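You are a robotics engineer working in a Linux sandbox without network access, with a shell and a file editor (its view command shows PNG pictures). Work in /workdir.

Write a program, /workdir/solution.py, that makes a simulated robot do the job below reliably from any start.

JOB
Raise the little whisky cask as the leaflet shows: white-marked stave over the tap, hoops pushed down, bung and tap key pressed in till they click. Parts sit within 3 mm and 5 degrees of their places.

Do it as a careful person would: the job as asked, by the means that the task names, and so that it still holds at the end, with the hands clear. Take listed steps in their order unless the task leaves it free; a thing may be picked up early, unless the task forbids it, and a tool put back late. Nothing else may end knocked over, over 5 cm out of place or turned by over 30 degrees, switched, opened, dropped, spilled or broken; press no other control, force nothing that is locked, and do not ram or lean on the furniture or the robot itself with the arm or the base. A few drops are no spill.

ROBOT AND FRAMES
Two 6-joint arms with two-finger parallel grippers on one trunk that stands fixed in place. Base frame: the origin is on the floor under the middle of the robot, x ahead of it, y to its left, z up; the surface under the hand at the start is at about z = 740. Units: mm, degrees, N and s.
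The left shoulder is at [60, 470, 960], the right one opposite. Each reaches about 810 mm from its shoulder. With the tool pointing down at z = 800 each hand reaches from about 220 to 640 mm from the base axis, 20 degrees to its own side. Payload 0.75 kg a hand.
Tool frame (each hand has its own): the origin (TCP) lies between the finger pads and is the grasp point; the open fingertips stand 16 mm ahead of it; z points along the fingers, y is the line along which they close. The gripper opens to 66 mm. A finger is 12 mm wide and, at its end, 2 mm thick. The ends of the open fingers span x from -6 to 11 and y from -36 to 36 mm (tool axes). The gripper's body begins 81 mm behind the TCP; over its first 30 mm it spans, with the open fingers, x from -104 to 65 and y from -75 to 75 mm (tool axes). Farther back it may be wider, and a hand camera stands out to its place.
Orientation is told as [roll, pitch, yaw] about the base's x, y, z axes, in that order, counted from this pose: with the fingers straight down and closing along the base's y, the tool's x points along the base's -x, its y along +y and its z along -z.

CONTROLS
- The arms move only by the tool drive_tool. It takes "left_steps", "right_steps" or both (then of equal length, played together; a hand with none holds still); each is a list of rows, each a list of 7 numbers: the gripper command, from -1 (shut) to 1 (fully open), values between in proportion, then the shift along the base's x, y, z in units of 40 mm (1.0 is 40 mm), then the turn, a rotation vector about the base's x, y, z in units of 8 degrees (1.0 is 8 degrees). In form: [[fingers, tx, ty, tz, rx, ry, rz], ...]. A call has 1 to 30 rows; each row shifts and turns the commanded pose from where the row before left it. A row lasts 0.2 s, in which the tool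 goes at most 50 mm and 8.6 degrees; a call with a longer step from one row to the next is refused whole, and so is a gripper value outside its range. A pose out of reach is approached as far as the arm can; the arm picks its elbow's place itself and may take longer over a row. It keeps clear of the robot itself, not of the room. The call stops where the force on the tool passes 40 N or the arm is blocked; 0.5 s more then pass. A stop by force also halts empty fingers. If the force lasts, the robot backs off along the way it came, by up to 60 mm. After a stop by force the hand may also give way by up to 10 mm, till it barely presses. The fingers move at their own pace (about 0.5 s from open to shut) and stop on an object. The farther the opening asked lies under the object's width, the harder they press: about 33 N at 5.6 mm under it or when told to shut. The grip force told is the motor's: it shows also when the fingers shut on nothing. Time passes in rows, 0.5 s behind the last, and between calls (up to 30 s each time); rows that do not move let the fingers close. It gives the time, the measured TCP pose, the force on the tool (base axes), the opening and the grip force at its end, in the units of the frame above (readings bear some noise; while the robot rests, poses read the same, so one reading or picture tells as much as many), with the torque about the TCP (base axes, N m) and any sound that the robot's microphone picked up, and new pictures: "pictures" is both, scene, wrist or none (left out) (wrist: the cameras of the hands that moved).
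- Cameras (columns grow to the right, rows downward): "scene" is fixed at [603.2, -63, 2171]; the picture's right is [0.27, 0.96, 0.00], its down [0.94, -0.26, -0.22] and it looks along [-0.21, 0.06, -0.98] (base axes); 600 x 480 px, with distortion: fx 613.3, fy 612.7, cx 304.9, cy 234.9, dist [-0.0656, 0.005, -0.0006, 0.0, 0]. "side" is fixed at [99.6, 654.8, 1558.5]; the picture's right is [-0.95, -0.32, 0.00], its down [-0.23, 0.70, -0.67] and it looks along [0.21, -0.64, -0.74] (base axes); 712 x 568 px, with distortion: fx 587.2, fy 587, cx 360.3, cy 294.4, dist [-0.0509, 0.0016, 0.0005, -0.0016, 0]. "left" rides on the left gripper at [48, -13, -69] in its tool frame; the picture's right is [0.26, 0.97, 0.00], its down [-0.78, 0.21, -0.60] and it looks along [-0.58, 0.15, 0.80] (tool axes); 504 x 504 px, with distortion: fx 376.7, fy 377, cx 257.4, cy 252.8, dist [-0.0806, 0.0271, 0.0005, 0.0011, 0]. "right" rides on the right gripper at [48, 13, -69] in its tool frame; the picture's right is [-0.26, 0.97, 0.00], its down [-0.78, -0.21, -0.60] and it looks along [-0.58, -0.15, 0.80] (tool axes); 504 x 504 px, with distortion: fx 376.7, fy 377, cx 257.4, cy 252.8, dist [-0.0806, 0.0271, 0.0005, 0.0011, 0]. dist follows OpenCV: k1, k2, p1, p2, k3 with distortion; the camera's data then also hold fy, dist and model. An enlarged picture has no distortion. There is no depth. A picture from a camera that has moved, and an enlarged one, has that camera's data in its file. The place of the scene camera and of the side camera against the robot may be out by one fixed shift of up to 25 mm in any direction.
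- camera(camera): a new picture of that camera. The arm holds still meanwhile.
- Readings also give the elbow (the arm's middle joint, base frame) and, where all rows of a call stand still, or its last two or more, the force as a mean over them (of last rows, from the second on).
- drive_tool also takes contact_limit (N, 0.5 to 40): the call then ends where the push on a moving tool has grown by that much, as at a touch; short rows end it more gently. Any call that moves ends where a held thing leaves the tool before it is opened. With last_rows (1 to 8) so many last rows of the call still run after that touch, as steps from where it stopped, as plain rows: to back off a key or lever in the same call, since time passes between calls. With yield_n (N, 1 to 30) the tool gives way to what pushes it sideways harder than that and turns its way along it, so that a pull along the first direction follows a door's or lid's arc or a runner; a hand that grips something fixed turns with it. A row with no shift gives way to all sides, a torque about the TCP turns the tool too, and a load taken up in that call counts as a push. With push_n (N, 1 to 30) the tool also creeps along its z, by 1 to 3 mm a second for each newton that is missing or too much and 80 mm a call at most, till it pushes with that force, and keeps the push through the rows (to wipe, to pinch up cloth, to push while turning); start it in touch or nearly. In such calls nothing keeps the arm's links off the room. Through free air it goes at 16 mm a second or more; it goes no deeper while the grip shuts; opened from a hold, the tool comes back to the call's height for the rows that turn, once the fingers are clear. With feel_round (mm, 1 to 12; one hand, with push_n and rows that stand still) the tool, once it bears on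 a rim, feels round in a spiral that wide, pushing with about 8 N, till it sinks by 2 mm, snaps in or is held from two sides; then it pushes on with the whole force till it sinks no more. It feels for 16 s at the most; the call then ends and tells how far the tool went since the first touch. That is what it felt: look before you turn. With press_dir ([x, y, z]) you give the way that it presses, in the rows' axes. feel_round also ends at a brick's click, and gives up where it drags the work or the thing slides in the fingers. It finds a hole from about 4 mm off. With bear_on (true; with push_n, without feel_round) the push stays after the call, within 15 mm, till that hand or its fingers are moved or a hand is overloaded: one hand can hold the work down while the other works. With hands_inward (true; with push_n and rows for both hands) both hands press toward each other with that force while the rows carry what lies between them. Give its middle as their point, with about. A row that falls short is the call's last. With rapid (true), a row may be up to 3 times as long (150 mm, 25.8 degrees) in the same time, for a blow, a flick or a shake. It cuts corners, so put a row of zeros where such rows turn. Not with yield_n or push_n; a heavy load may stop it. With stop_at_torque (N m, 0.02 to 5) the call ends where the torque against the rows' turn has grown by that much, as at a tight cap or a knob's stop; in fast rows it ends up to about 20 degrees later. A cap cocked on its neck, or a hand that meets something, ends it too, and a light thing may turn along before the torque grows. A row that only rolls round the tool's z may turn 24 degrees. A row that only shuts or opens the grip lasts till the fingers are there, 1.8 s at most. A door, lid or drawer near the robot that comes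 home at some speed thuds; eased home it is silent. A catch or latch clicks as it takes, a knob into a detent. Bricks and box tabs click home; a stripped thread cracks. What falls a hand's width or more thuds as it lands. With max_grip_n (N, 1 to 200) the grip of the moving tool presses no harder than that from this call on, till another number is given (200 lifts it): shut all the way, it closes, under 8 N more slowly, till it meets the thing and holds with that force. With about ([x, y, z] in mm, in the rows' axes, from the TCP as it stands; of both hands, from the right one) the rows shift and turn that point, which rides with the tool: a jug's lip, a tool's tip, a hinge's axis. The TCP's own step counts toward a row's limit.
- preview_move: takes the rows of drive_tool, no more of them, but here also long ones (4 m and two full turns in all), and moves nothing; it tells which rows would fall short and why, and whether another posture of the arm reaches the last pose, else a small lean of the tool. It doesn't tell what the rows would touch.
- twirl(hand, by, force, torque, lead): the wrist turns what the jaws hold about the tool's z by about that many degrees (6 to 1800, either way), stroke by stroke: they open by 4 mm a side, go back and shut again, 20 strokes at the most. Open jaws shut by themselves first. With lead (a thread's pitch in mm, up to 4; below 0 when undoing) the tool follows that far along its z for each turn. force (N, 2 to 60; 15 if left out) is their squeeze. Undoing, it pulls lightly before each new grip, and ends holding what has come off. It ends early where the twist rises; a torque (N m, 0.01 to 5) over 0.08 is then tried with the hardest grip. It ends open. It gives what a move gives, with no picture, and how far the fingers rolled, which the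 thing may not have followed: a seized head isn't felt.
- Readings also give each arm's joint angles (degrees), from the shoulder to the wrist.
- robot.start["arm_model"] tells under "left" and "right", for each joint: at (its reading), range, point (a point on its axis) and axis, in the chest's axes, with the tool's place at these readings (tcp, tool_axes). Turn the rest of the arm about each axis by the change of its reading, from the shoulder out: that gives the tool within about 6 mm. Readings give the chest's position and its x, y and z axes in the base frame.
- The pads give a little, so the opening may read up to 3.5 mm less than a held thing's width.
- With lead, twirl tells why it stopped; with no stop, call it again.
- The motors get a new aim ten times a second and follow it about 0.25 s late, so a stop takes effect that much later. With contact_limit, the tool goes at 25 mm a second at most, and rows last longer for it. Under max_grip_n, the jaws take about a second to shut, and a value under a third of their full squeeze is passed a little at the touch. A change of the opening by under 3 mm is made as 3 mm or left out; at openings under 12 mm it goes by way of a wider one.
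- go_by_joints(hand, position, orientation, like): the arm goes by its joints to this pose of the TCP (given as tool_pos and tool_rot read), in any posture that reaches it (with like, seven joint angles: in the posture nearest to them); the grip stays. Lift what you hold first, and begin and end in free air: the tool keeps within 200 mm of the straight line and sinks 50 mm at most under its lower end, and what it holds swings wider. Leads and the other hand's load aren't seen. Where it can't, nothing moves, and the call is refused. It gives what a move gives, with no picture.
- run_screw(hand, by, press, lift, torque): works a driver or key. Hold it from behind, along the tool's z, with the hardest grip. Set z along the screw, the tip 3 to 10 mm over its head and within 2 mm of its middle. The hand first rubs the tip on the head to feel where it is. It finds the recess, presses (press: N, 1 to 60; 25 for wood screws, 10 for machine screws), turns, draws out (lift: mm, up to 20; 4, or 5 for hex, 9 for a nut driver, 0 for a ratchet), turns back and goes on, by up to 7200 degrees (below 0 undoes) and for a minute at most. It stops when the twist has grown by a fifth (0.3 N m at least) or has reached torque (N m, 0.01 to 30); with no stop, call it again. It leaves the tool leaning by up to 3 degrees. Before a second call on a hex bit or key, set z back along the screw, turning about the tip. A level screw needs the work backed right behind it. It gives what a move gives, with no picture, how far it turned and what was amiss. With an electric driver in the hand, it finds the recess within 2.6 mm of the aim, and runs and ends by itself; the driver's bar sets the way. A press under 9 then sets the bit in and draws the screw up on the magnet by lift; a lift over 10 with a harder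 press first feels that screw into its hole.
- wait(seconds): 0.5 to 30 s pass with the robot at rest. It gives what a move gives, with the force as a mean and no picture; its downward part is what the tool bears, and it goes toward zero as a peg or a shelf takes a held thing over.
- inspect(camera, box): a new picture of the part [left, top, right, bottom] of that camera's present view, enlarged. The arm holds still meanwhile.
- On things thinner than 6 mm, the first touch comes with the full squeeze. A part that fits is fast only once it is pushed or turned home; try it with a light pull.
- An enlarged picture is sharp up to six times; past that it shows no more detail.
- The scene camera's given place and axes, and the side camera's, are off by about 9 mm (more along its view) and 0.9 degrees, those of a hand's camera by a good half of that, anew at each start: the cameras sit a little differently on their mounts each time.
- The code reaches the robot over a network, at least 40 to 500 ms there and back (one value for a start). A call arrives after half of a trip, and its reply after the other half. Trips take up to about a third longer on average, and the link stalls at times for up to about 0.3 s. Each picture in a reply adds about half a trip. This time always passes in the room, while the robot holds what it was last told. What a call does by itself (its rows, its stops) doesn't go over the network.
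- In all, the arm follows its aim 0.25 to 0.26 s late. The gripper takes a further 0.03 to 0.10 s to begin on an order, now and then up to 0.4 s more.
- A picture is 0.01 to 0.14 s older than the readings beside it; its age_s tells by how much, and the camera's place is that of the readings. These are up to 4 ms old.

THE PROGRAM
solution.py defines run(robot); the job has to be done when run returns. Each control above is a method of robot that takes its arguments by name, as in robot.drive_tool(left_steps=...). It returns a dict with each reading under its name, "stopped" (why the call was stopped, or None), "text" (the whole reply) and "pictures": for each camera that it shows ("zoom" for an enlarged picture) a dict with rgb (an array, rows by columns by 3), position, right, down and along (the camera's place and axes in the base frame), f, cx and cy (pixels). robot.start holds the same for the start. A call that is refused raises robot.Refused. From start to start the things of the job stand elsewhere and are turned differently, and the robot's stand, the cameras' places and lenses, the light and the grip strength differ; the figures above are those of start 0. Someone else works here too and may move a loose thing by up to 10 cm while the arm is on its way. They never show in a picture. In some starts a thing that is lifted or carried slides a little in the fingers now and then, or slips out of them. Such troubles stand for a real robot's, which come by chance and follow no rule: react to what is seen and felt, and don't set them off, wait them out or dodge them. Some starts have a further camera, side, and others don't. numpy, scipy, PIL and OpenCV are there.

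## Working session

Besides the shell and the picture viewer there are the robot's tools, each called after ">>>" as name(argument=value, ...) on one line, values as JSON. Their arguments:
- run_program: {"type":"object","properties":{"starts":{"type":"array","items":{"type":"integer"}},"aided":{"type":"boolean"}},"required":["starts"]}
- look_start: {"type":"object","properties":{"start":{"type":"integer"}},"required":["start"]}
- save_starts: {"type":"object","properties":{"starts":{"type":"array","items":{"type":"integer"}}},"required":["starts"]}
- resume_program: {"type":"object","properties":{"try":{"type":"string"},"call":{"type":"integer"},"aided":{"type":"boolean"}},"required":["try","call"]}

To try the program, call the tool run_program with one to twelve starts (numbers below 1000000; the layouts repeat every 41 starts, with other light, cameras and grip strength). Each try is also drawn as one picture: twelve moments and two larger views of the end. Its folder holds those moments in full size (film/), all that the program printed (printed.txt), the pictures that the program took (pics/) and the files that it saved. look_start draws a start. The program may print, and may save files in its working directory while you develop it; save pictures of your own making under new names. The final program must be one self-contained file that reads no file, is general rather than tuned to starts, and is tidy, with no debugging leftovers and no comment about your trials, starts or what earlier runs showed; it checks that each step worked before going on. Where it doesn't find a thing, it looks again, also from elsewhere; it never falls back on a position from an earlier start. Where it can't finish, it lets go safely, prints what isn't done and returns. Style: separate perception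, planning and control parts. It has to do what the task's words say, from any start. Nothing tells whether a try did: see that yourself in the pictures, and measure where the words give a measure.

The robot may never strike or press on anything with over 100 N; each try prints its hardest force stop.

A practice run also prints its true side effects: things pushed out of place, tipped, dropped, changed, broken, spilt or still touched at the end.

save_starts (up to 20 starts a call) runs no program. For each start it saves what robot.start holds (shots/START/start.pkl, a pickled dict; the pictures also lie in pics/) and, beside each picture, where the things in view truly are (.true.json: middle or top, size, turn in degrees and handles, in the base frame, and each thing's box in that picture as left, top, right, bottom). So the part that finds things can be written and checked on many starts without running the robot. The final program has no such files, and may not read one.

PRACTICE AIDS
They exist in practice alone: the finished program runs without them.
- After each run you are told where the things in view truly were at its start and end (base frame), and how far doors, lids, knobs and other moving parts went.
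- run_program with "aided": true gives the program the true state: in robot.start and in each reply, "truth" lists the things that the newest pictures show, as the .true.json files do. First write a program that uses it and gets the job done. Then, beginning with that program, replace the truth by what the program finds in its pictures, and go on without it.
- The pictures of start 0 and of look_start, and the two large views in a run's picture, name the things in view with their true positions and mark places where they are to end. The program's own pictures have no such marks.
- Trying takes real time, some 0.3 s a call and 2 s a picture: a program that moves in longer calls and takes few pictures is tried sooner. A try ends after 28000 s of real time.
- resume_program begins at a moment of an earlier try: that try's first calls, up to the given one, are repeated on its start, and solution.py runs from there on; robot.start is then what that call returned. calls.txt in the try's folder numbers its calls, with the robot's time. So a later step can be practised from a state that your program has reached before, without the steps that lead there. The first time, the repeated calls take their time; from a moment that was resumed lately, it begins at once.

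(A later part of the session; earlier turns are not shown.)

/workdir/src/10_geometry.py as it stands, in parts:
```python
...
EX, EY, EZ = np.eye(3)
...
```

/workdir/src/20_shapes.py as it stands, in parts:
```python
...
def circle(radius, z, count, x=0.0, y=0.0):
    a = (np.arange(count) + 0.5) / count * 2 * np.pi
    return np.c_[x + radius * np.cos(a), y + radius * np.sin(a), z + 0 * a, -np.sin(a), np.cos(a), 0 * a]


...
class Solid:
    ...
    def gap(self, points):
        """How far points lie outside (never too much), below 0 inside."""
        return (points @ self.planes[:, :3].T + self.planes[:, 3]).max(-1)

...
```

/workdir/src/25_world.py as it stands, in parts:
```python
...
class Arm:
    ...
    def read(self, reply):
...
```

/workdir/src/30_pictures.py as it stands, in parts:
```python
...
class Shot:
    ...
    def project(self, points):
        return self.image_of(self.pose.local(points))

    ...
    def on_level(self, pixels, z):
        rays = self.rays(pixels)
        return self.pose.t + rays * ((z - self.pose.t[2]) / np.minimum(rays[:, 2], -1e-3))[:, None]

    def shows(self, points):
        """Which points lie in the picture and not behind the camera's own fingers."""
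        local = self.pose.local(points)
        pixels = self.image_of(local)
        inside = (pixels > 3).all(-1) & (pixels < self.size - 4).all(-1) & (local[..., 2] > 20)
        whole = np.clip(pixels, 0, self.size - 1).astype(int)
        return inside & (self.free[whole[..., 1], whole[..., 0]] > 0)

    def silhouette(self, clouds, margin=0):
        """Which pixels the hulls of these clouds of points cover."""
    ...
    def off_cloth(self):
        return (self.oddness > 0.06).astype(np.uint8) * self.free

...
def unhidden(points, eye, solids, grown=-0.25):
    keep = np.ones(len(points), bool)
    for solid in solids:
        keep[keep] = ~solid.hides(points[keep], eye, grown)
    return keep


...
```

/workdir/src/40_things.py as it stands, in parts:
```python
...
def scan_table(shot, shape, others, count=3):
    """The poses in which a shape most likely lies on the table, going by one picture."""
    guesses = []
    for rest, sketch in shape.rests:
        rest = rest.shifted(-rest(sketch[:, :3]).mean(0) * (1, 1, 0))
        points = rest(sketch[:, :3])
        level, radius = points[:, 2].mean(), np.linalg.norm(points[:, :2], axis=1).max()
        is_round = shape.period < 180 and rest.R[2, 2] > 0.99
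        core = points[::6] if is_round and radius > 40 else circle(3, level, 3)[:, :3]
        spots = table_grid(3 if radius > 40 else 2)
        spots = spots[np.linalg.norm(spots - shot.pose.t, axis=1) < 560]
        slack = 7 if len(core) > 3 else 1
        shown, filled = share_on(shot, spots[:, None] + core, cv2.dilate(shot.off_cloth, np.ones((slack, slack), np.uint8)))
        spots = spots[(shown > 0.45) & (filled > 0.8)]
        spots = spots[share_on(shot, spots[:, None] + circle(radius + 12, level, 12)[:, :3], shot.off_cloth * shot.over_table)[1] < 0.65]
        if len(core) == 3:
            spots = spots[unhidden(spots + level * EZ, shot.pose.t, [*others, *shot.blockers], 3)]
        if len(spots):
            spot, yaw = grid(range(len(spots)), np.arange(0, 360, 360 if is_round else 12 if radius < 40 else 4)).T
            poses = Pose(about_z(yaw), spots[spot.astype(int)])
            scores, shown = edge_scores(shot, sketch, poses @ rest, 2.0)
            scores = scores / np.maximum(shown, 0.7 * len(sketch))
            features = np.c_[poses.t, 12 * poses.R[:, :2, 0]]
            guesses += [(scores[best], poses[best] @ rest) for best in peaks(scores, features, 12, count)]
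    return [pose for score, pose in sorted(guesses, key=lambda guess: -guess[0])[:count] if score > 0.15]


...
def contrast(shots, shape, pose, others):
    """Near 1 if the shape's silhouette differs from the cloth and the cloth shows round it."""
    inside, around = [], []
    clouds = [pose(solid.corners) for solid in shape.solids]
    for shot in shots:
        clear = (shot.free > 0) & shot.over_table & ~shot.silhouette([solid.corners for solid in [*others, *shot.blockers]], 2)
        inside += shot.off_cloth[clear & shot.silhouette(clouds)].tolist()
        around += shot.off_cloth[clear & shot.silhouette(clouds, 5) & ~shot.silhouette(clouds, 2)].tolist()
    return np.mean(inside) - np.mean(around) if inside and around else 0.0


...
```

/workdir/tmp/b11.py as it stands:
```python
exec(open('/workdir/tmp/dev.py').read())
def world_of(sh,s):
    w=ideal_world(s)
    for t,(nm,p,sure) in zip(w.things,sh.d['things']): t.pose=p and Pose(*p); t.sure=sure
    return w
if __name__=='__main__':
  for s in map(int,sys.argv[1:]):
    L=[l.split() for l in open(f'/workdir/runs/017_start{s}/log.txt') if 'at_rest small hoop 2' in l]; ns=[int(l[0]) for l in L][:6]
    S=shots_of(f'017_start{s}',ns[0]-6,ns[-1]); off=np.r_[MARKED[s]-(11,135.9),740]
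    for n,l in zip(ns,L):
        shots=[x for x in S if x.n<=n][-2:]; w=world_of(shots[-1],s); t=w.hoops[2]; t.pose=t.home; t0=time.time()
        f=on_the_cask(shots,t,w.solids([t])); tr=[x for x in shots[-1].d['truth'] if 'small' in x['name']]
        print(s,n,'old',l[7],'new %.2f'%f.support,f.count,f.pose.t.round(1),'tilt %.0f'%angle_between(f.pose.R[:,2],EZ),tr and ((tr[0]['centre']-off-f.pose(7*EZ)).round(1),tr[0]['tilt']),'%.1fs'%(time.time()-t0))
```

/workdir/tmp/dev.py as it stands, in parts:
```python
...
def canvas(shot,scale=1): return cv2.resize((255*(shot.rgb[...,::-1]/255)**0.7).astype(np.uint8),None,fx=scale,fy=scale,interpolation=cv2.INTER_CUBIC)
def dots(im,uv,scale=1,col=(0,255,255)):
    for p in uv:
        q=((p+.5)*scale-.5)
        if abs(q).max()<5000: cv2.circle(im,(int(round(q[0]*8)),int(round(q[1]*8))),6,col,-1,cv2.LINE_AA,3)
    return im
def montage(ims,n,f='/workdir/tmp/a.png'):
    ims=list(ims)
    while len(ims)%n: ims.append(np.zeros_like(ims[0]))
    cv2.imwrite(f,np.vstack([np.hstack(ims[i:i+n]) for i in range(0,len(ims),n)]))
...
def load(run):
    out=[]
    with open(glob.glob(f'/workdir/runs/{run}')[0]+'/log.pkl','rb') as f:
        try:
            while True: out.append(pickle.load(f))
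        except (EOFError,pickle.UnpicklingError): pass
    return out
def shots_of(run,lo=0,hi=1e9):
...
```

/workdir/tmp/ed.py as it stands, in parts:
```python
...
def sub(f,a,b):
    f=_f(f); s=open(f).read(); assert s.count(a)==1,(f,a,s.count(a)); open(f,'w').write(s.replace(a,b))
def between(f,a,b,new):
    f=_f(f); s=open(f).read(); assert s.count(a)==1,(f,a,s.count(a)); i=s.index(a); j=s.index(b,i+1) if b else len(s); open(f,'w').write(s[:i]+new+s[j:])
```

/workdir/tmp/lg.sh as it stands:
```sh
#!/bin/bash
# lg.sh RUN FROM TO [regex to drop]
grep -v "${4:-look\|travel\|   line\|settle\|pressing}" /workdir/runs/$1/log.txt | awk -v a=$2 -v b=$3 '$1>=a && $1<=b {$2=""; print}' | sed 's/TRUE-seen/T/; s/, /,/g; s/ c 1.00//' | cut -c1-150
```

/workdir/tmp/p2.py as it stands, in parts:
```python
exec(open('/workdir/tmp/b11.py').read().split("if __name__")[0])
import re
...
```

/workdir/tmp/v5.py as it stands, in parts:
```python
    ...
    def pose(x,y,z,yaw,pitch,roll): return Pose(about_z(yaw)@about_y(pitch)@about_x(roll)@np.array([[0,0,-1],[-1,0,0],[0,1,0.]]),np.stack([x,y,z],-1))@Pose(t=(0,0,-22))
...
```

```bash
cd /workdir && cat > tmp/p3.py <<'E'
import pickle,numpy as np,collections
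R=pickle.load(open('tmp/p2a.pkl','rb'))+pickle.load(open('tmp/p2b.pkl','rb'))
G=collections.defaultdict(list)
for r in R:
    if r[8]>0.42: G[r[2],r[3]].append(r)
for k in sorted(G):
    v=G[k]; q=lambda i:np.percentile([r[i] for r in v],[0,10,50,90,100]).round(2).tolist()
    print(k,len(v),'good',sum(r[10] for r in v),'sup',q(5),'con',q(7))
for r in R:
    if r[10] and r[2]!=r[3] and not('hoop' in r[2] and ('hoop' in r[3] or r[3]=='lid')): print(r[0],r[1],r[2],r[3],'d %.0f sup %.2f n %d c %.2f dist %.0f'%(r[4],r[5],r[6],r[7],r[11]),r[12].round())
E
python3 tmp/p3.py
```

```text
('bung', '-') 14 good 1 sup [0.48, 0.49, 0.62, 0.74, 0.91] con [0.0, 0.0, 0.59, 0.92, 0.94]
('bung', 'bung') 32 good 32 sup [0.83, 0.85, 0.93, 1.0, 1.0] con [0.0, 0.77, 0.93, 0.98, 0.99]
('bung', 'tap key') 4 good 0 sup [0.58, 0.59, 0.62, 0.65, 0.66] con [0.44, 0.44, 0.57, 0.8, 0.84]
('large hoop', '-') 4 good 0 sup [0.67, 0.67, 0.77, 0.96, 1.0] con [-0.13, -0.09, 0.16, 0.4, 0.44]
('large hoop', 'large hoop') 81 good 79 sup [0.6, 0.73, 0.85, 0.91, 0.97] con [0.0, 0.48, 0.88, 0.99, 1.0]
('large hoop', 'medium hoop') 11 good 5 sup [0.54, 0.54, 0.62, 0.7, 0.75] con [0.61, 0.7, 0.82, 0.98, 0.98]
('lid', '-') 11 good 0 sup [0.58, 0.62, 0.65, 0.75, 0.76] con [-0.05, 0.0, 0.0, 0.5, 0.82]
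('lid', 'lid') 54 good 54 sup [0.7, 0.79, 0.88, 0.93, 0.96] con [0.0, 0.73, 0.93, 1.0, 1.0]
('medium hoop', '-') 3 good 0 sup [0.63, 0.63, 0.63, 0.68, 0.69] con [0.0, 0.0, 0.01, 0.14, 0.18]
('medium hoop', 'large hoop') 5 good 0 sup [0.53, 0.55, 0.59, 0.66, 0.67] con [0.67, 0.68, 0.81, 0.88, 0.9]
('medium hoop', 'medium hoop') 84 good 84 sup [0.59, 0.73, 0.88, 0.93, 0.96] con [0.68, 0.78, 0.96, 1.0, 1.0]
('medium hoop', 'small hoop') 3 good 2 sup [0.6, 0.6, 0.61, 0.62, 0.62] con [0.71, 0.73, 0.83, 0.92, 0.95]
('small hoop', '-') 4 good 0 sup [0.62, 0.64, 0.76, 0.95, 1.0] con [-0.0, -0.0, 0.0, 0.46, 0.66]
('small hoop', 'medium hoop') 8 good 3 sup [0.56, 0.57, 0.62, 0.74, 0.74] con [0.49, 0.69, 0.82, 0.92, 0.98]
('small hoop', 'small hoop') 50 good 48 sup [0.59, 0.71, 0.86, 0.92, 0.95] con [0.39, 0.64, 0.9, 0.98, 0.99]
('tap key', '-') 11 good 0 sup [0.49, 0.61, 0.67, 0.7, 0.71] con [-0.4, 0.0, 0.55, 0.76, 0.92]
('tap key', 'tap key') 70 good 70 sup [0.68, 0.74, 0.83, 0.91, 1.0] con [0.0, 0.87, 0.99, 1.0, 1.0]
020_start12 49 bung - d 79 sup 0.91 n 82 c 0.00 dist 514 [ -97. -341.   17.]
```

```bash
cd /workdir && cat >> tmp/p3.py <<'E'
print()
for r in R:
    if r[2]==r[3] and r[7]<0.6 and r[8]>0.42: print(r[0],r[1],r[2],'sup %.2f n %d c %.2f dist %.0f'%(r[5],r[6],r[7],r[11]),r[12].round())
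E
python3 tmp/p3.py | tail -n +18; for s in 0 1 3 4 5 7 8 10 11 32; do echo "== $s"; grep "PUSH_DOWN\|at_rest .* hoop 2.*home\|pressed to\|at_rest lid 2.*home\|at_rest bung 2.*home\|at_rest tap key 2.*home" runs/020_start$s/log.txt | grep -v "pressed to" | sed 's/.*PUSH_DOWN\(.*\) az.*depth/ P\1/; s/.*at_rest \(.\).* sup.*home\[[^,]*,[^,]*, \([^]]*\)\].*/\1[\1 \2]/; s/, /,/g; s/.\[/[/; s/left//; s/right//' | tr -d '\n' | sed 's/  */ /g'; echo; done
```

```text
020_start12 49 bung - d 79 sup 0.91 n 82 c 0.00 dist 514 [ -97. -341.   17.]

020_start0 28 lid sup 0.86 n 109 c 0.57 dist 207 [-131.  142.   10.]
020_start0 66 lid sup 0.92 n 121 c 0.00 dist 342 [-131.  142.   10.]
020_start0 82 large hoop sup 0.88 n 184 c 0.00 dist 219 [ -96. -166.    7.]
020_start0 84 bung sup 0.85 n 86 c 0.00 dist 414 [-135. -295.   17.]
020_start0 86 bung sup 1.00 n 61 c 0.00 dist 150 [-135. -296.   17.]
020_start1 35 large hoop sup 0.93 n 120 c 0.00 dist 334 [ -96. -166.    7.]
020_start1 35 tap key sup 0.87 n 86 c 0.00 dist 327 [ -71. -273.    8.]
020_start1 39 large hoop sup 0.85 n 182 c 0.00 dist 327 [ -95. -165.    7.]
020_start4 78 large hoop sup 0.88 n 86 c 0.44 dist 286 [ -80. -185.    7.]
020_start4 78 large hoop sup 0.88 n 86 c 0.48 dist 286 [ -80. -185.    7.]
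020_start4 78 large hoop sup 0.88 n 86 c 0.48 dist 286 [ -80. -185.    7.]
020_start9 37 small hoop sup 0.81 n 138 c 0.55 dist 287 [-122.  317.    7.]
020_start7 42 small hoop sup 0.89 n 160 c 0.39 dist 285 [-119.  313.    7.]
020_start12 31 lid sup 0.93 n 43 c 0.00 dist 447 [-93. 149.  10.]
020_start12 47 large hoop sup 0.81 n 181 c 0.00 dist 322 [ -95. -165.    7.]
020_start12 47 tap key sup 0.75 n 83 c 0.00 dist 391 [-138. -273.    8.]
020_start12 49 large hoop sup 0.81 n 97 c 0.00 dist 434 [ -95. -166.    7.]
020_start12 51 tap key sup 0.86 n 71 c 0.00 dist 271 [-138. -273.    8.]
020_start12 70 large hoop sup 0.77 n 101 c 0.55 dist 285 [ -96. -165.    7.]
020_start12 80 large hoop sup 0.90 n 82 c 0.37 dist 293 [ -96. -165.    7.]
020_start12 84 large hoop sup 0.62 n 82 c 0.54 dist 317 [ -93. -166.    7.]
020_start32 28 lid sup 0.92 n 72 c 0.00 dist 426 [-93. 148.  10.]
020_start32 38 small hoop sup 0.67 n 138 c 0.49 dist 335 [-103.  311.    7.]
== 0
[l 17.0,-0.5,0.5,-0.0] P edge 14.1[l 11.9,6.5,-3.4,-0.0] P edge 21.4[l 5.4,-5.7,0.7,0.0] P edge 11.8[l 2.5,2.1,-1.6,0.0] P edge 5.5[l 1.3,-0.2,2.8,-0.0][m 24.4,-0.7,0.4,0.0] P edge 14.1[m 22.2,10.5,0.1,-0.0] P edge 29.8[m 13.9,-8.0,-1.3,-0.0] P edge 24.4[m 5.5,5.2,2.7,0.0] P edge 11.6[m 0.9,-2.6,1.1,-0.0][s 22.8,-0.0,3.9,-0.0] P end 13.6[s 17.0,4.3,-3.5,0.0] P edge 21.5[s 14.3,1.6,-2.0,0.0] P edge 16.9[s 8.4,-3.8,6.2,-0.0] P edge 16.1[s 3.9,3.0,0.9,-0.0] P edge 7.3[s -0.2,-1.8,0.7,0.0][l 0.6,-0.2,-0.1,0.0][b 8.5,-0.3,-0.8,-0.0][b -0.1,-0.3,0.4,0.0][t 11.2,-0.8,0.6,-0.3][t 2.3,-0.1,-2.2,-0.4][t 1.1,0.1,-0.6,-0.5]
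== 1
[l 15.8,0.0,-0.3,0.0] P edge 13.3[l 10.6,-1.3,6.2,-0.0] P edge 19.2[l 4.9,2.3,-4.9,0.0] P edge 10.8[l 2.6,-2.5,1.5,-0.0] P edge 5.8[l 1.3,2.3,-1.4,0.0][m 22.0,-0.3,-0.4,0.0] P edge 13.6[m 15.2,5.8,5.4,0.0] P edge 26.0[m 11.1,-5.9,-4.9,-0.0] P edge 20.4[m 4.8,4.4,3.6,-0.0] P edge 10.8[m 2.1,-0.6,-3.3,0.0] P edge 5.3[m -1.3,2.0,0.9,-0.0][s 22.3,-0.7,3.0,-0.0] P end 12.5[s 17.9,-0.8,-4.6,0.0] P edge 20.2[s 11.1,0.2,8.8,-0.0] P edge 20.9[s 1.7,-1.3,-2.8,0.0] P edge 4.4[s 1.0,-1.2,-1.7,-0.0][l 0.8,-0.3,0.1,0.0][b 9.5,0.7,0.1,0.0][b 0.1,-0.2,-0.2,0.0][t 11.9,0.9,-0.5,-0.7][t 0.0,1.7,-0.2,-0.1]
== 3
[l 15.6,-0.4,-0.2,0.0] P edge 13.5[l 11.3,6.9,2.2,0.0] P edge 20.8[l 6.8,-6.1,-1.3,-0.0] P edge 14.0[l 3.3,4.2,0.4,-0.0] P edge 7.8[l 1.1,-1.1,-2.3,-0.0][m 17.8,-0.8,-0.7,-0.0] P edge 14.6[m 10.2,4.6,4.1,0.0] P edge 18.0[m 3.1,-3.3,-0.3,0.0] P edge 6.6[m 0.5,-0.2,-0.0,-0.0][s 23.1,0.6,5.5,0.0][s 22.3,-0.4,1.5,-0.0] P end 11.0[s 19.0,-0.5,-6.8,0.0] P edge 23.7[s 9.9,-3.1,9.1,0.0] P edge 19.9[s -0.3,-0.7,-2.9,0.0][l 0.5,-0.2,-0.1,0.0][b 8.7,-0.5,-0.4,0.0][b -0.3,0.1,-0.0,-0.0][t 11.1,-0.7,0.3,-0.3][t 0.7,-0.4,-0.2,1.0]
== 4
[l 16.8,0.2,0.1,-0.0] P edge 13.1[l 13.6,-8.4,-1.2,-0.0] P edge 24.8[l 4.2,5.0,1.2,-0.0] P edge 9.7[l 3.0,-1.6,-2.0,0.0] P edge 6.0[l 2.4,1.2,1.1,0.0] P edge 4.5[l 2.7,-1.1,-1.4,0.0] P edge 5.0[l 2.2,1.3,1.0,0.0] P edge 4.2[l 2.7,-1.3,-1.6,0.0] P edge 5.3[l 1.7,1.5,1.0,0.0] P edge 3.7[l 1.8,-0.7,-1.5,0.0] P edge 3.7[l 1.0,1.8,1.1,-0.0][m 19.0,0.5,-0.1,0.0] P edge 13.7[m 12.3,-5.4,3.1,-0.0] P edge 20.8[m 5.3,6.2,-0.4,0.0] P edge 11.7[m -0.5,-0.6,1.3,-0.0][s 22.2,-0.4,3.3,0.0] P end 12.6[s 16.8,-2.3,-3.9,-0.0] P edge 19.8[s 9.8,8.4,3.6,0.0] P edge 19.4[s 0.6,-1.8,-3.1,0.0] P edge 3.4[s -1.1,-0.3,-1.2,-0.0][l 0.5,-0.2,0.0,0.0][b 9.6,0.1,-0.2,-0.0][b 0.2,0.4,-0.2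,0.0][t 10.9,-0.2,-0.0,-0.8][t 0.1,1.9,-0.2,-0.4]
== 5
[l 17.1,-0.2,-0.3,0.0] P edge 13.4[l 12.8,5.2,5.1,-0.0] P edge 22.7[l 4.9,-4.7,-3.7,-0.0] P edge 11.3[l 0.9,1.0,2.8,0.0][m 28.1,-1.9,-1.2,0.0] P edge 16.6[m 20.2,-1.4,9.0,0.0] P edge 28.0[m 6.8,-1.0,-5.8,0.0] P edge 13.5[m 1.4,0.1,2.0,-0.0][s 22.3,-0.9,3.2,-0.0] P end 12.6[s 17.8,-2.3,-5.4,0.0] P edge 22.0[s 12.8,-1.8,12.9,0.5] P edge 26.2[s 1.0,-0.9,-3.2,-0.0] P edge 3.7[s -0.7,-1.3,0.0,-0.0][l 3.4,-3.3,-3.8,-0.0][l 3.0,-0.6,-0.4,-0.0][l 0.3,-0.1,0.0,0.0][b 7.7,-0.4,0.2,0.0][b -0.5,-0.5,-0.2,-0.0][t 9.8,0.7,0.8,-0.3][t 0.3,0.7,-1.3,-0.1]
== 7
[l 26.0,-1.9,-1.0,0.0] P edge 16.5[l 20.1,1.9,10.1,0.0] P edge 31.0[l 16.9,-0.7,-8.8,-0.0] P edge 28.2[l 7.8,2.2,6.7,0.0] P edge 16.1[l 6.1,-0.7,-5.7,-0.0] P edge 12.7[l 4.6,1.6,3.6,0.0] P edge 9.2[l 4.7,0.3,-3.2,0.0] P edge 8.8[l 0.9,0.5,3.1,-0.0][m 20.0,0.4,0.1,0.0] P edge 13.4[m 13.7,-5.3,-5.8,0.3] P edge 24.0[m 7.7,2.8,5.0,0.0] P edge 14.4[m 1.8,-1.6,-2.3,-0.0] P edge 4.5[m 1.6,0.0,0.0,0.0] P edge 2.1[m 1.4,-1.0,-1.1,-0.0][s 22.2,0.1,7.3,-0.0][s 23.3,3.7,6.7,-0.2][s 22.7,-0.4,4.2,0.0] P end 13.9[s 16.5,0.9,-3.6,0.2] P edge 18.7[s 9.7,-4.1,8.1,0.0] P edge 19.2[s 4.4,-2.4,-5.4,0.0] P edge 10.1[s -1.1,-2.0,2.0,0.0][l 0.1,-0.2,-0.1,-0.0][b 9.0,0.1,0.1,-0.0][b 0.1,0.5,0.7,-0.0][t 11.8,2.2,0.5,6.6][t 0.4,-0.0,0.6,-0.3]
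== 8
[l 15.7,0.2,1.2,0.0] P edge 14.8[l 13.1,2.2,-7.6,-0.0] P edge 23.5[l 6.3,-1.0,6.3,0.0] P edge 13.5[l 0.7,0.1,-1.6,-0.0][m 19.3,0.1,-0.1,0.0] P edge 13.0[m 13.8,-7.0,4.4,-0.0] P edge 24.3[m 4.0,0.9,-4.4,0.0] P edge 8.8[m 1.1,-2.4,0.5,-0.0][s 24.1,1.4,5.0,0.0][s 22.5,-0.6,2.5,0.0] P end 12.2[s 17.6,-3.4,-4.0,-0.0] P edge 21.1[s 8.8,1.2,7.0,-0.0] P edge 16.7[s 3.1,1.3,-2.7,-0.0] P edge 6.2[s 0.4,2.7,1.2,-0.0][l 0.4,-0.1,-0.1,0.0][b 9.2,-0.2,-0.1,-0.0][b -0.4,-0.2,-0.1,0.0][t 9.4,-0.6,-0.3,-0.1][t 0.6,-1.0,-1.0,0.8]
== 10
[l 24.7,-0.9,0.4,-0.0] P edge 14.0[l 19.2,2.2,-7.1,0.0] P edge 26.1[l 6.3,2.3,4.8,-0.0] P edge 12.4[l 3.7,-2.4,-2.3,0.0] P edge 7.2[l 2.8,2.3,2.9,0.0] P edge 6.7[l 2.1,-1.1,-0.9,0.0] P edge 3.7[l 1.4,1.2,1.7,0.0][m 20.1,-0.4,0.3,0.0] P edge 13.6[m 14.9,7.4,1.3,0.0] P edge 24.3[m 9.0,-5.8,4.3,0.0] P edge 17.3[m 2.7,3.8,-0.6,-0.0] P edge 6.6[m 1.1,-1.2,2.8,-0.0][s 23.0,-1.4,4.3,0.0] P end 13.8[s 17.0,-4.4,-3.4,0.0] P edge 21.6[s 6.3,1.6,5.5,-0.0] P edge 12.0[s 1.9,-0.7,2.4,-0.0] P edge 3.3[s 2.0,-0.9,2.4,-0.0] P edge 4.5[s -0.6,0.7,-0.8,0.0][l 0.3,-0.2,0.1,0.0][b 9.8,0.0,0.1,0.0][b -0.2,-0.3,-0.5,0.0][t 11.4,-0.9,-0.2,-0.0][t 0.6,-1.0,-0.5,0.2]
== 11
[l 17.1,0.5,0.6,0.0] P edge 14.2[l 12.2,-2.6,-7.0,-0.0] P edge 22.1[l 3.8,3.3,4.2,0.0] P edge 9.4[l 1.4,-3.6,-1.1,-0.0] P edge 5.0[l 0.5,1.5,2.6,0.0][m 19.7,0.7,0.3,-0.0] P edge 14.0[m 13.8,-6.6,-4.5,0.0] P edge 24.1[m 4.0,4.5,2.5,-0.0] P edge 9.2[m 3.1,-3.2,-2.1,0.0] P edge 7.0[m 0.5,0.5,-0.2,0.0][s 22.4,-1.3,3.0,0.0] P end 12.8[s 19.9,-1.1,-7.4,-0.0] P edge 24.6[s 10.4,-1.9,7.7,-0.0] P edge 19.4[s 2.3,-1.2,-3.4,-0.0] P edge 5.7[s 1.5,-1.5,-1.0,-0.0] P edge 3.0[s -0.1,-1.7,0.4,-0.0][l 0.5,-0.3,0.2,0.0][b 8.6,0.3,0.3,0.0][b -0.4,0.1,0.8,0.0][t 11.3,1.3,-0.3,-0.4][t 0.6,1.0,0.3,-0.1]
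== 32
[l 25.7,-0.3,0.2,0.0] P edge 13.4[l 18.5,3.1,-6.9,-0.0] P edge 26.1[l 10.8,-0.0,8.3,0.0] P edge 20.7[l 4.8,3.1,-4.5,-0.0] P edge 10.8[l 2.4,-1.3,1.0,0.0] P edge 4.5[l 1.3,1.7,-1.0,-0.0][m 19.8,0.0,-0.2,-0.0] P edge 13.1[m 14.3,-3.7,6.9,-0.0] P edge 24.5[m 5.9,-1.0,-4.9,0.0] P edge 11.6[m 1.6,-1.3,1.5,0.0] P edge 3.6[m 0.2,-0.6,-2.3,0.0][s 22.5,-1.4,3.2,-0.0] P end 13.1[s 16.9,1.8,-3.7,-0.0] P edge 19.3[s 10.1,-4.3,8.0,0.0] P edge 19.7[s 6.2,-4.6,1.0,0.0] P edge 11.5[s 0.9,1.9,-2.1,-0.0][l 0.4,-0.1,0.2,0.0][b 7.9,0.4,-0.2,0.0][b -0.2,0.1,0.1,0.0][t 10.9,3.3,-0.7,0.7][t 0.4,-0.3,-0.6,0.5]
```

```bash
cd /workdir && sed -n '/^class Push\|^Push\|^BY_EDGE/,$p' src/55_routes.py; sed -n '/def push_in/,$p' src/65_hands.py; sed -n '/def press/,$p' src/60_servo.py
```

```text
    def push_in(self, push):
        with self.beside_the_cask(push):
            for way in (5, -push.depth):
                self.servo.line(push.tool.shifted(way * push.outward), 25)

    def push_down(self, push):
        """Press on a hoop's rim.  Staves that stand over it guide the fingers' edge; else it has to miss their tops."""
        servo, tip = self.servo, push.tool.local(push.point)

        def press(inward):
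            servo.press(-26 * EZ - inward * push.outward, tip, self.arm.tool(tip)[2] - push.point[2] + push.depth)

        with self.beside_the_cask(push):
            if push.point[2] < GUIDED_BELOW:
                servo.line(push.tool.shifted(4 * EZ + 3 * push.outward), 30)
                servo.settle(push.tool.shifted(4 * EZ + 3 * push.outward), 1.0, [tip], (0.3, 0.3, 1))
                servo.line(push.tool.shifted(3.5 * EZ - 2.5 * push.outward), 25)
                return press(7)
            above = push.tool.shifted(2.5 * EZ)
            for _ in range(4):
                servo.line(above, 30)
                servo.settle(above, 0.6, [tip], (1, 1, 0.4), tries=7)
                landing = (self.arm.tool(tip) - push.point) @ push.outward
                press(0)
                stop = self.arm.tool(tip)
                if push.kind == BY_END or abs(stop[2] - CASK_TOP) > 1.8:
                    break
                out = max(landing, (stop - push.point) @ push.outward) + 1.0
                above = push.tool.shifted(out * push.outward + (stop[2] - push.point[2] + 3) * EZ)

    def press(self, force, point, depth):
        """Push a point of the tool's frame down by depth, with up to this force; a click ends the push."""
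        arm, start, share, self.clicked = self.arm, self.arm.tool, 0.0, False
        sunk = gained = felt = 0.0
        with contextlib.suppress(Mishap):
            for _ in range(14):
                q = arm.joints_for(start.shifted(-sunk * EZ), -5)
                q = q if np.isfinite(q).all() else arm.q
                J = arm.jacobian(point)[:3]
                give = GIVE_PER_NM * (J.T @ force) / RAD / 1000
                share += min((depth - sunk - gained) / -(J @ give)[2], 0.4, 1 - felt)
                share = np.clip(share, 0.05, 1.9)
                aim = self.aim_for(q, 0.3 * give) + share * give
                self.play(np.linspace(self.aim, aim, 4)[1:], free=False)
                gained = start(point)[2] - arm.tool(point)[2] - sunk
                sunk, felt = sunk + gained, -self.reply[arm.hand + "_ft_force"][2] / force[2]
                if self.clicked or sunk > depth - 0.8 or ((felt > 0.93 or share > 1.8) and gained < 0.5):
                    break
            self.play(np.linspace(self.aim, self.aim_for(arm.q), 4)[1:], free=False)

    def set_fingers(self, command, rows):
        """Work the fingers, with the joints' springs at ease."""
        if self.fingers != command:
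            self.fingers = command
            self.play([self.aim_for(self.arm.q)] * rows, free=False)

    def open_to(self, width):
        self.set_fingers(min(width / 33 - 1, 1.0), 2)

    def shut(self):
        self.set_fingers(-1.0, 3)
```

```bash
cd /workdir && sed -n '1,125p' src/30_pictures.py
```

```text
# ======================================================================================
# Perception: pictures, and the fitting of shapes to their edges
# ======================================================================================

class Shot:
    """A picture with its lens, the camera's pose as far as it is known, and the solids that block its view."""

    def __init__(self, picture):
        self.rgb = picture["rgb"]
        self.focal = np.array([picture["f"], picture.get("fy", picture["f"])])
        self.centre = np.array([picture["cx"], picture["cy"]])
        self.distortion = np.array(picture.get("dist", np.zeros(5)), float)
        u, _, vt = np.linalg.svd(np.column_stack([picture["right"], picture["down"], picture["along"]]))
        self.pose = Pose(u @ vt, picture["position"])
        self.size = np.array(self.rgb.shape[1::-1])
        self.tone = cv2.GaussianBlur(np.sqrt(self.rgb.astype(np.float32) + 6) * 16, (0, 0), 0.8)
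        self.free = np.ones(self.rgb.shape[:2], np.uint8)
        self.blockers, self._grain = [], {}

    def image_of(self, local):
        xy = local[..., :2] / np.maximum(local[..., 2:], 1.0)
        x, y = xy[..., 0], xy[..., 1]
        r2 = np.minimum(x * x + y * y, 2.0)
        k1, k2, p1, p2 = self.distortion[:4]
        k = 1 + k1 * r2 + k2 * r2 * r2
        bent = np.stack([x * k + 2 * p1 * x * y + p2 * (r2 + 2 * x * x), y * k + p1 * (r2 + 2 * y * y) + 2 * p2 * x * y], -1)
        return bent * self.focal + self.centre

    def project(self, points):
        return self.image_of(self.pose.local(points))

    def rays(self, pixels):
        lens = np.array([[self.focal[0], 0, self.centre[0]], [0, self.focal[1], self.centre[1]], [0, 0, 1]])
        flat = cv2.undistortPoints(np.array(pixels, float).reshape(-1, 1, 2), lens, self.distortion)[:, 0]
        return unit(np.c_[flat, np.ones(len(flat))]) @ self.pose.R.T

    def on_level(self, pixels, z):
        rays = self.rays(pixels)
        return self.pose.t + rays * ((z - self.pose.t[2]) / np.minimum(rays[:, 2], -1e-3))[:, None]

    def shows(self, points):
        """Which points lie in the picture and not behind the camera's own fingers."""
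        local = self.pose.local(points)
        pixels = self.image_of(local)
        inside = (pixels > 3).all(-1) & (pixels < self.size - 4).all(-1) & (local[..., 2] > 20)
        whole = np.clip(pixels, 0, self.size - 1).astype(int)
        return inside & (self.free[whole[..., 1], whole[..., 0]] > 0)

    def silhouette(self, clouds, margin=0):
        """Which pixels the hulls of these clouds of points cover."""
        mask = np.zeros_like(self.free)
        for points in clouds:
            points = points[self.pose.local(points)[:, 2] > 5]
            if len(points) > 2:
                corners = np.round(np.clip(self.project(points), -3000, 3000) * 8).astype(np.int32)
                cv2.fillConvexPoly(mask, cv2.convexHull(corners), 1, shift=3)
        return cv2.dilate(mask, cv2.getStructuringElement(cv2.MORPH_ELLIPSE, (2 * margin + 1,) * 2)) > 0

    def cover(self, points, margin):
        """Leave out of all searches what the hull of these points covers."""
        self.free[self.silhouette([points], margin)] = 0

    def hue(self):
        colour = cv2.GaussianBlur(self.rgb.astype(np.float32), (0, 0), 1.0) + 4
        return colour / colour.sum(2, keepdims=True)

    def by_hue(self):
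        """The same shot with edges of hue to the fore: rounded brass shows its true outline that way."""
        shot, colour = copy.copy(self), cv2.GaussianBlur(self.rgb.astype(np.float32), (0, 0), 0.8) + 25
        shot.tone, shot._grain = 400 * colour / colour.sum(2, keepdims=True) + 0.3 * self.tone, {}
        return shot

    def oddness(self):
        """How far each pixel's hue is from that of the table's cloth."""
        spots = table_grid(12)
        spots = spots[self.shows(spots)]
        spots = spots[unhidden(spots, self.pose.t, FIXTURE_SOLIDS + self.blockers)]
        cloth = np.median(self.sample(self.hue, self.project(spots)), axis=0) if len(spots) else 0
        return np.linalg.norm(self.hue - cloth, axis=2)

    def off_cloth(self):
        return (self.oddness > 0.06).astype(np.uint8) * self.free

    def over_table(self):
        """Which pixels have the table behind them, and not the floor."""
        columns, rows = (np.arange(1.5, size, 4) for size in self.size)
        inward = (self.on_level(grid(rows, columns)[:, ::-1], 0)[:, :2] - TABLE_CORNER).min(1)
        return cv2.resize(inward.reshape(len(rows), -1), self.size.tolist()) > 0

    def edge_normals(self, edges):
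        pixels = self.project(edges[:, :3])
        along = unit(self.project(edges[:, :3] + 0.2 * edges[:, 3:]) - pixels)
        return pixels, np.c_[-along[:, 1], along[:, 0]]

    def grain(self, blur):
        """Per pixel, the direction of the edge there as a doubled angle; near 0 where there is none."""
        if blur not in self._grain:
            gx, gy = cv2.Sobel(self.tone, cv2.CV_32F, 1, 0) / 8, cv2.Sobel(self.tone, cv2.CV_32F, 0, 1) / 8
            xx, yy, xy = (gx * gx).sum(2), (gy * gy).sum(2), (gx * gy).sum(2)
            sharp = np.dstack([xx - yy, 2 * xy]) * (self.free / (xx + yy + 9))[..., None]
            self._grain[blur] = cv2.GaussianBlur(sharp, (0, 0), blur)
        return self._grain[blur]

    def sample(self, image, pixels):
        pixels = np.asarray(pixels, np.float32)
        flat = pixels.reshape(-1, pixels.shape[-2], 2)
        values = cv2.remap(image, flat, None, cv2.INTER_LINEAR, borderMode=cv2.BORDER_REPLICATE)
        return values.reshape(pixels.shape[:-1] + image.shape[2:])

    def find_edges(self, pixels, normals, reach, faintest=1.5):
        """For each pixel, how far along its normal the likeliest edge lies, and whether there is one."""
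        steps = np.arange(-reach - 2, reach + 3)
        across = pixels[:, None] + normals[:, None] * steps[None, :, None]
        along = np.c_[-normals[:, 1], normals[:, 0]][:, None]
        profile = sum(self.sample(self.tone, across + k * along) for k in (-2, -1, 0, 1, 2)) / 5
        slope = np.linalg.norm(profile[:, 2:] - profile[:, :-2], axis=2) / 2
        middle, steps = slope[:, 1:-1], steps[2:-2]
        peak = (middle >= slope[:, 2:]) & (middle > slope[:, :-2]) & (middle > faintest)
        merit = peak * np.sqrt(np.minimum(middle, 25)) * np.exp(-0.5 * (steps / (0.6 * reach)) ** 2)
        best, rows = merit.argmax(1), np.arange(len(pixels))
```

```bash
cd /workdir && sed -n '/^class Solid/,/^def unhidden/p' src/10_geometry.py; grep -n "silhouette" src/*.py
```

```text
src/30_pictures.py:49:    def silhouette(self, clouds, margin=0):
src/30_pictures.py:61:        self.free[self.silhouette([points], margin)] = 0
src/40_things.py:102:    """Near 1 if the shape's silhouette differs from the cloth and the cloth shows round it."""
src/40_things.py:106:        clear = (shot.free > 0) & shot.over_table & ~shot.silhouette([solid.corners for solid in [*others, *shot.blockers]], 2)
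src/40_things.py:107:        inside += shot.off_cloth[clear & shot.silhouette(clouds)].tolist()
src/40_things.py:108:        around += shot.off_cloth[clear & shot.silhouette(clouds, 5) & ~shot.silhouette(clouds, 2)].tolist()
```

```bash
cd /workdir && cp -r src old/src_ctx7 && grep -n -A32 "^class Solid" src/*.py | cut -d- -f3- | head -60; grep -n -A22 "^def unhidden" src/*.py | cut -d- -f3-
cat > tmp/e1.py <<'E'
exec(open('tmp/ed.py').read())
between('40_things','''        clear = (shot.free > 0) & shot.over_table''','''    return np.mean(inside) - np.mean(around)''','''        pixels = np.argwhere(shot.silhouette(clouds, 5) & (shot.free > 0) & shot.over_table)
        pixels = pixels[::1 + len(pixels) // 2000]
        if len(pixels):
            clear = tuple(pixels[unhidden(shot.on_level(pixels[:, ::-1], 1), shot.pose.t, [*others, *shot.blockers], 1)].T)
            inside += shot.off_cloth[clear][shot.silhouette(clouds)[clear]].tolist()
            around += shot.off_cloth[clear][~shot.silhouette(clouds, 2)[clear]].tolist()
''')
sub('40_things','''        if len(core) == 3:
            spots = spots[unhidden(''','''        spots = spots[np.min([solid.gap(spots + 10 * EZ) for solid in others], axis=0) > 0]
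        if len(core) == 3:
            spots = spots[unhidden(''')
E
cat tmp/ed.py; python3 tmp/e1.py; sed -n '/^def contrast/,/^def on_the/p' src/40_things.py
```

```text
src/20_shapes.py:37:class Solid:
    """A convex body, kept as its corners and its faces' planes."""

    def __init__(self, corners, planes=None):
        self.corners = np.asarray(corners, float)
        if planes is None:
            planes = np.unique(np.round(ConvexHull(self.corners).equations, 4), axis=0)
        self.planes = planes
        self.low, self.high = self.corners.min(0), self.corners.max(0)
        self.centre = (self.low + self.high) / 2
        self.radius = np.linalg.norm(self.corners - self.centre, axis=1).max()

    def placed(self, pose):
        normals = self.planes[:, :3] @ pose.R.T
        return Solid(pose(self.corners), np.c_[normals, self.planes[:, 3] - normals @ pose.t])

    def gap(self, points):
        """How far points lie outside (never too much), below 0 inside."""
        return (points @ self.planes[:, :3].T + self.planes[:, 3]).max(-1)

    def hides(self, points, eye, grown=-0.25):
        result = np.zeros(len(points), bool)
        passing = np.linalg.norm(np.cross(unit(points - eye), self.centre - eye), axis=1) < self.radius + 3
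        if passing.any():
            start = points[passing] @ self.planes[:, :3].T + self.planes[:, 3] - grown
            rate = (self.planes[:, :3] @ eye + self.planes[:, 3] - grown) - start
            with np.errstate(all="ignore"):
                cross = -start / rate
            enter = np.where(rate < 0, cross, 0).max(1)
            leave = np.where(rate >= 0, cross, 1).min(1)
            result[passing] = np.maximum(enter, 0) < np.minimum(leave, 1)
        return result


    keep = np.ones(len(points), bool)
    for solid in solids:
        keep[keep] = ~solid.hides(points[keep], eye, grown)
    return keep


def seen_edges(shot, things, others=(), clipped=True):
    """The edges of (shape, pose) pairs that the shot should show; other solids may hide them."""
    eye = shot.pose.t
    edges = np.vstack([moved_edges(pose, shape.edges(pose.local(eye))) for shape, pose in things])
    if clipped:
        edges = edges[shot.shows(edges[:, :3])]
    edges = edges[np.abs((unit(edges[:, :3] - eye) * edges[:, 3:]).sum(1)) < 0.995]
    edges = edges[unhidden(edges[:, :3], eye, [s.placed(pose) for shape, pose in things for s in shape.solids])]
    return edges[unhidden(edges[:, :3], eye, [*others, *shot.blockers], 0.8)]


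class Fit:
    """The outcome of fitting edges: a step along the allowed motions, and how well it is known."""

    def __init__(self, step, information, support, count):
        self.step, self.information, self.support, self.count = step, information, support, count
import glob as _g
def _f(f): return (_g.glob(f'/workdir/src/{f}*.py') or ['/workdir/'+f])[0]
def sub(f,a,b):
    f=_f(f); s=open(f).read(); assert s.count(a)==1,(f,a,s.count(a)); open(f,'w').write(s.replace(a,b))
def between(f,a,b,new):
    f=_f(f); s=open(f).read(); assert s.count(a)==1,(f,a,s.count(a)); i=s.index(a); j=s.index(b,i+1) if b else len(s); open(f,'w').write(s[:i]+new+s[j:])
def contrast(shots, shape, pose, others):
    """Near 1 if the shape's silhouette differs from the cloth and the cloth shows round it."""
    inside, around = [], []
    clouds = [pose(solid.corners) for solid in shape.solids]
    for shot in shots:
        pixels = np.argwhere(shot.silhouette(clouds, 5) & (shot.free > 0) & shot.over_table)
        pixels = pixels[::1 + len(pixels) // 2000]
        if len(pixels):
            clear = tuple(pixels[unhidden(shot.on_level(pixels[:, ::-1], 1), shot.pose.t, [*others, *shot.blockers], 1)].T)
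            inside += shot.off_cloth[clear][shot.silhouette(clouds)[clear]].tolist()
            around += shot.off_cloth[clear][~shot.silhouette(clouds, 2)[clear]].tolist()
    return np.mean(inside) - np.mean(around) if inside and around else 0.0


def on_the_table(shots, shape, guess, others, doubt):
```

```bash
cd /workdir && (timeout 560 python3 tmp/p2.py tmp/p2a.pkl 020_start0 020_start1 020_start3 020_start4 020_start9 020_start5 &
timeout 560 python3 tmp/p2.py tmp/p2b.pkl 020_start7 020_start8 020_start10 020_start11 020_start12 020_start32; wait); python3 tmp/p3.py
```

```text
('bung', '-') 14 good 1 sup [0.48, 0.49, 0.62, 0.74, 0.91] con [0.22, 0.27, 0.74, 0.93, 0.94]
('bung', 'bung') 32 good 32 sup [0.83, 0.85, 0.93, 1.0, 1.0] con [0.73, 0.8, 0.93, 0.98, 0.99]
('bung', 'tap key') 3 good 0 sup [0.61, 0.61, 0.63, 0.65, 0.66] con [0.44, 0.44, 0.45, 0.67, 0.73]
('large hoop', 'large hoop') 82 good 79 sup [0.6, 0.73, 0.85, 0.91, 0.97] con [0.19, 0.63, 0.89, 0.99, 1.0]
('large hoop', 'medium hoop') 11 good 4 sup [0.54, 0.54, 0.62, 0.7, 0.75] con [0.61, 0.7, 0.82, 0.97, 0.98]
('lid', 'lid') 54 good 54 sup [0.7, 0.79, 0.88, 0.93, 0.96] con [0.64, 0.85, 0.95, 1.0, 1.0]
('lid', 'medium hoop') 1 good 1 sup [0.79, 0.79, 0.79, 0.79, 0.79] con [0.24, 0.24, 0.24, 0.24, 0.24]
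('medium hoop', 'large hoop') 9 good 0 sup [0.53, 0.54, 0.57, 0.65, 0.67] con [0.69, 0.7, 0.8, 0.85, 0.91]
('medium hoop', 'medium hoop') 91 good 91 sup [0.59, 0.74, 0.89, 0.94, 0.96] con [0.68, 0.78, 0.95, 1.0, 1.0]
('medium hoop', 'small hoop') 4 good 2 sup [0.53, 0.55, 0.6, 0.62, 0.62] con [0.71, 0.74, 0.82, 0.92, 0.95]
('small hoop', 'medium hoop') 10 good 5 sup [0.56, 0.57, 0.63, 0.74, 0.74] con [0.49, 0.74, 0.85, 0.91, 0.97]
('small hoop', 'small hoop') 52 good 48 sup [0.48, 0.67, 0.85, 0.92, 0.95] con [0.41, 0.7, 0.91, 0.97, 0.99]
('tap key', '-') 11 good 0 sup [0.49, 0.61, 0.67, 0.7, 0.71] con [-0.44, -0.05, 0.54, 0.74, 0.92]
('tap key', 'tap key') 70 good 70 sup [0.68, 0.74, 0.83, 0.91, 1.0] con [0.6, 0.89, 0.99, 1.0, 1.0]
020_start12 49 bung - d 79 sup 0.91 n 82 c 0.90 dist 514 [ -97. -341.   17.]
020_start12 110 lid medium hoop d 8 sup 0.79 n 29 c 0.24 dist 398 [  95. -157.   10.]

020_start4 78 large hoop sup 0.88 n 86 c 0.46 dist 286 [ -80. -185.    7.]
020_start4 78 large hoop sup 0.88 n 86 c 0.49 dist 286 [ -80. -185.    7.]
020_start4 78 large hoop sup 0.88 n 86 c 0.49 dist 286 [ -80. -185.    7.]
020_start9 37 small hoop sup 0.81 n 138 c 0.54 dist 287 [-122.  317.    7.]
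020_start7 42 small hoop sup 0.89 n 160 c 0.41 dist 285 [-119.  313.    7.]
020_start12 80 large hoop sup 0.90 n 82 c 0.19 dist 293 [ -96. -165.    7.]
020_start12 84 large hoop sup 0.62 n 82 c 0.52 dist 317 [ -93. -166.    7.]
020_start32 38 small hoop sup 0.67 n 138 c 0.53 dist 335 [-103.  311.    7.]
```

```bash
cd /workdir && tmp/lg.sh 020_start12 44 125 'xxxx' | grep -v travel | head -60; cat > tmp/p1.py <<'E'
exec(open('/workdir/tmp/b11.py').read().split("if __name__")[0])
ims=[]
for x in shots_of('020_start12',30,125):
    p=np.array([[-97,-341,17.]])
    if x.shows(p)[0]:
        im=dots(canvas(x),x.project(p+circle(25,0,24)[:,:3])); cv2.putText(im,str(x.n),(10,30),0,1,(255,255,255),2); ims.append(im)
montage(ims,3)
E
timeout 300 python3 tmp/p1.py
```

```text
45  look left True miss 0.4 doubt 0.5
47  look left True miss 0.7 doubt 0.5
47  FOUND medium hoop [103.2,-159.3,0.1] yaw -0 tilt 0 T [-0.2,1.2,-0.1] tilt 0
49  look left True miss 0.3 doubt 0.5
51  look left True miss 0.9 doubt 0.5
53  look right True miss 1.1 doubt 0.8
55  look right True miss 0.4 doubt 0.7
55  FOUND large hoop [-95.4,-165.4,0.1] yaw -0 tilt 0 T [0.4,1.3,-0.1] tilt 0
55  FOUND tap key [-153.1,-263.6,12.5] yaw 59 tilt 103
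57  look left False miss 0.0 doubt 0.5
62  look right True miss 0.3 doubt 0.8
64  look right True miss 0.1 doubt 0.7
66  look right True miss 0.6 doubt 0.6
68  look left True miss 0.7 doubt 0.5
70  look right True miss 0.5 doubt 0.6
72  look left True miss 0.4 doubt 0.5
74  look right False miss 0.0 doubt 0.6
76  look right True miss 0.3 doubt 0.6
78  look right True miss 0.4 doubt 0.7
80  look right True miss 0.1 doubt 0.7
82  look right True miss 0.1 doubt 0.6
84  look right True miss 0.2 doubt 0.7
86  look right True miss 0.6 doubt 0.6
88  look right True miss 0.1 doubt 0.7
90  look left True miss 0.3 doubt 0.5
92  look left True miss 0.4 doubt 0.5
94  look left True miss 0.3 doubt 0.4
94  FOUND small hoop [-93.9,150.6,0.0] yaw 0 tilt 0 T [-1.1,154.3,-0.0] tilt 0
96  look left False miss 0.0 doubt 0.4
98  look left False miss 0.0 doubt 0.4
100  look left True miss 0.4 doubt 0.4
102  look left True miss 0.1 doubt 0.4
104  look left True miss 0.2 doubt 0.4
106  look left True miss 0.2 doubt 0.4
108  look left True miss 0.4 doubt 0.4
110  look left True miss 0.2 doubt 0.4
112  look right True miss 0.3 doubt 0.6
114  look right True miss 0.4 doubt 0.6
116  look right True miss 0.2 doubt 0.7
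118  look right True miss 0.5 doubt 0.7
120  look right True miss 0.2 doubt 0.7
122  look right True miss 0.3 doubt 0.7
124  look right True miss 0.1 doubt 0.7
```

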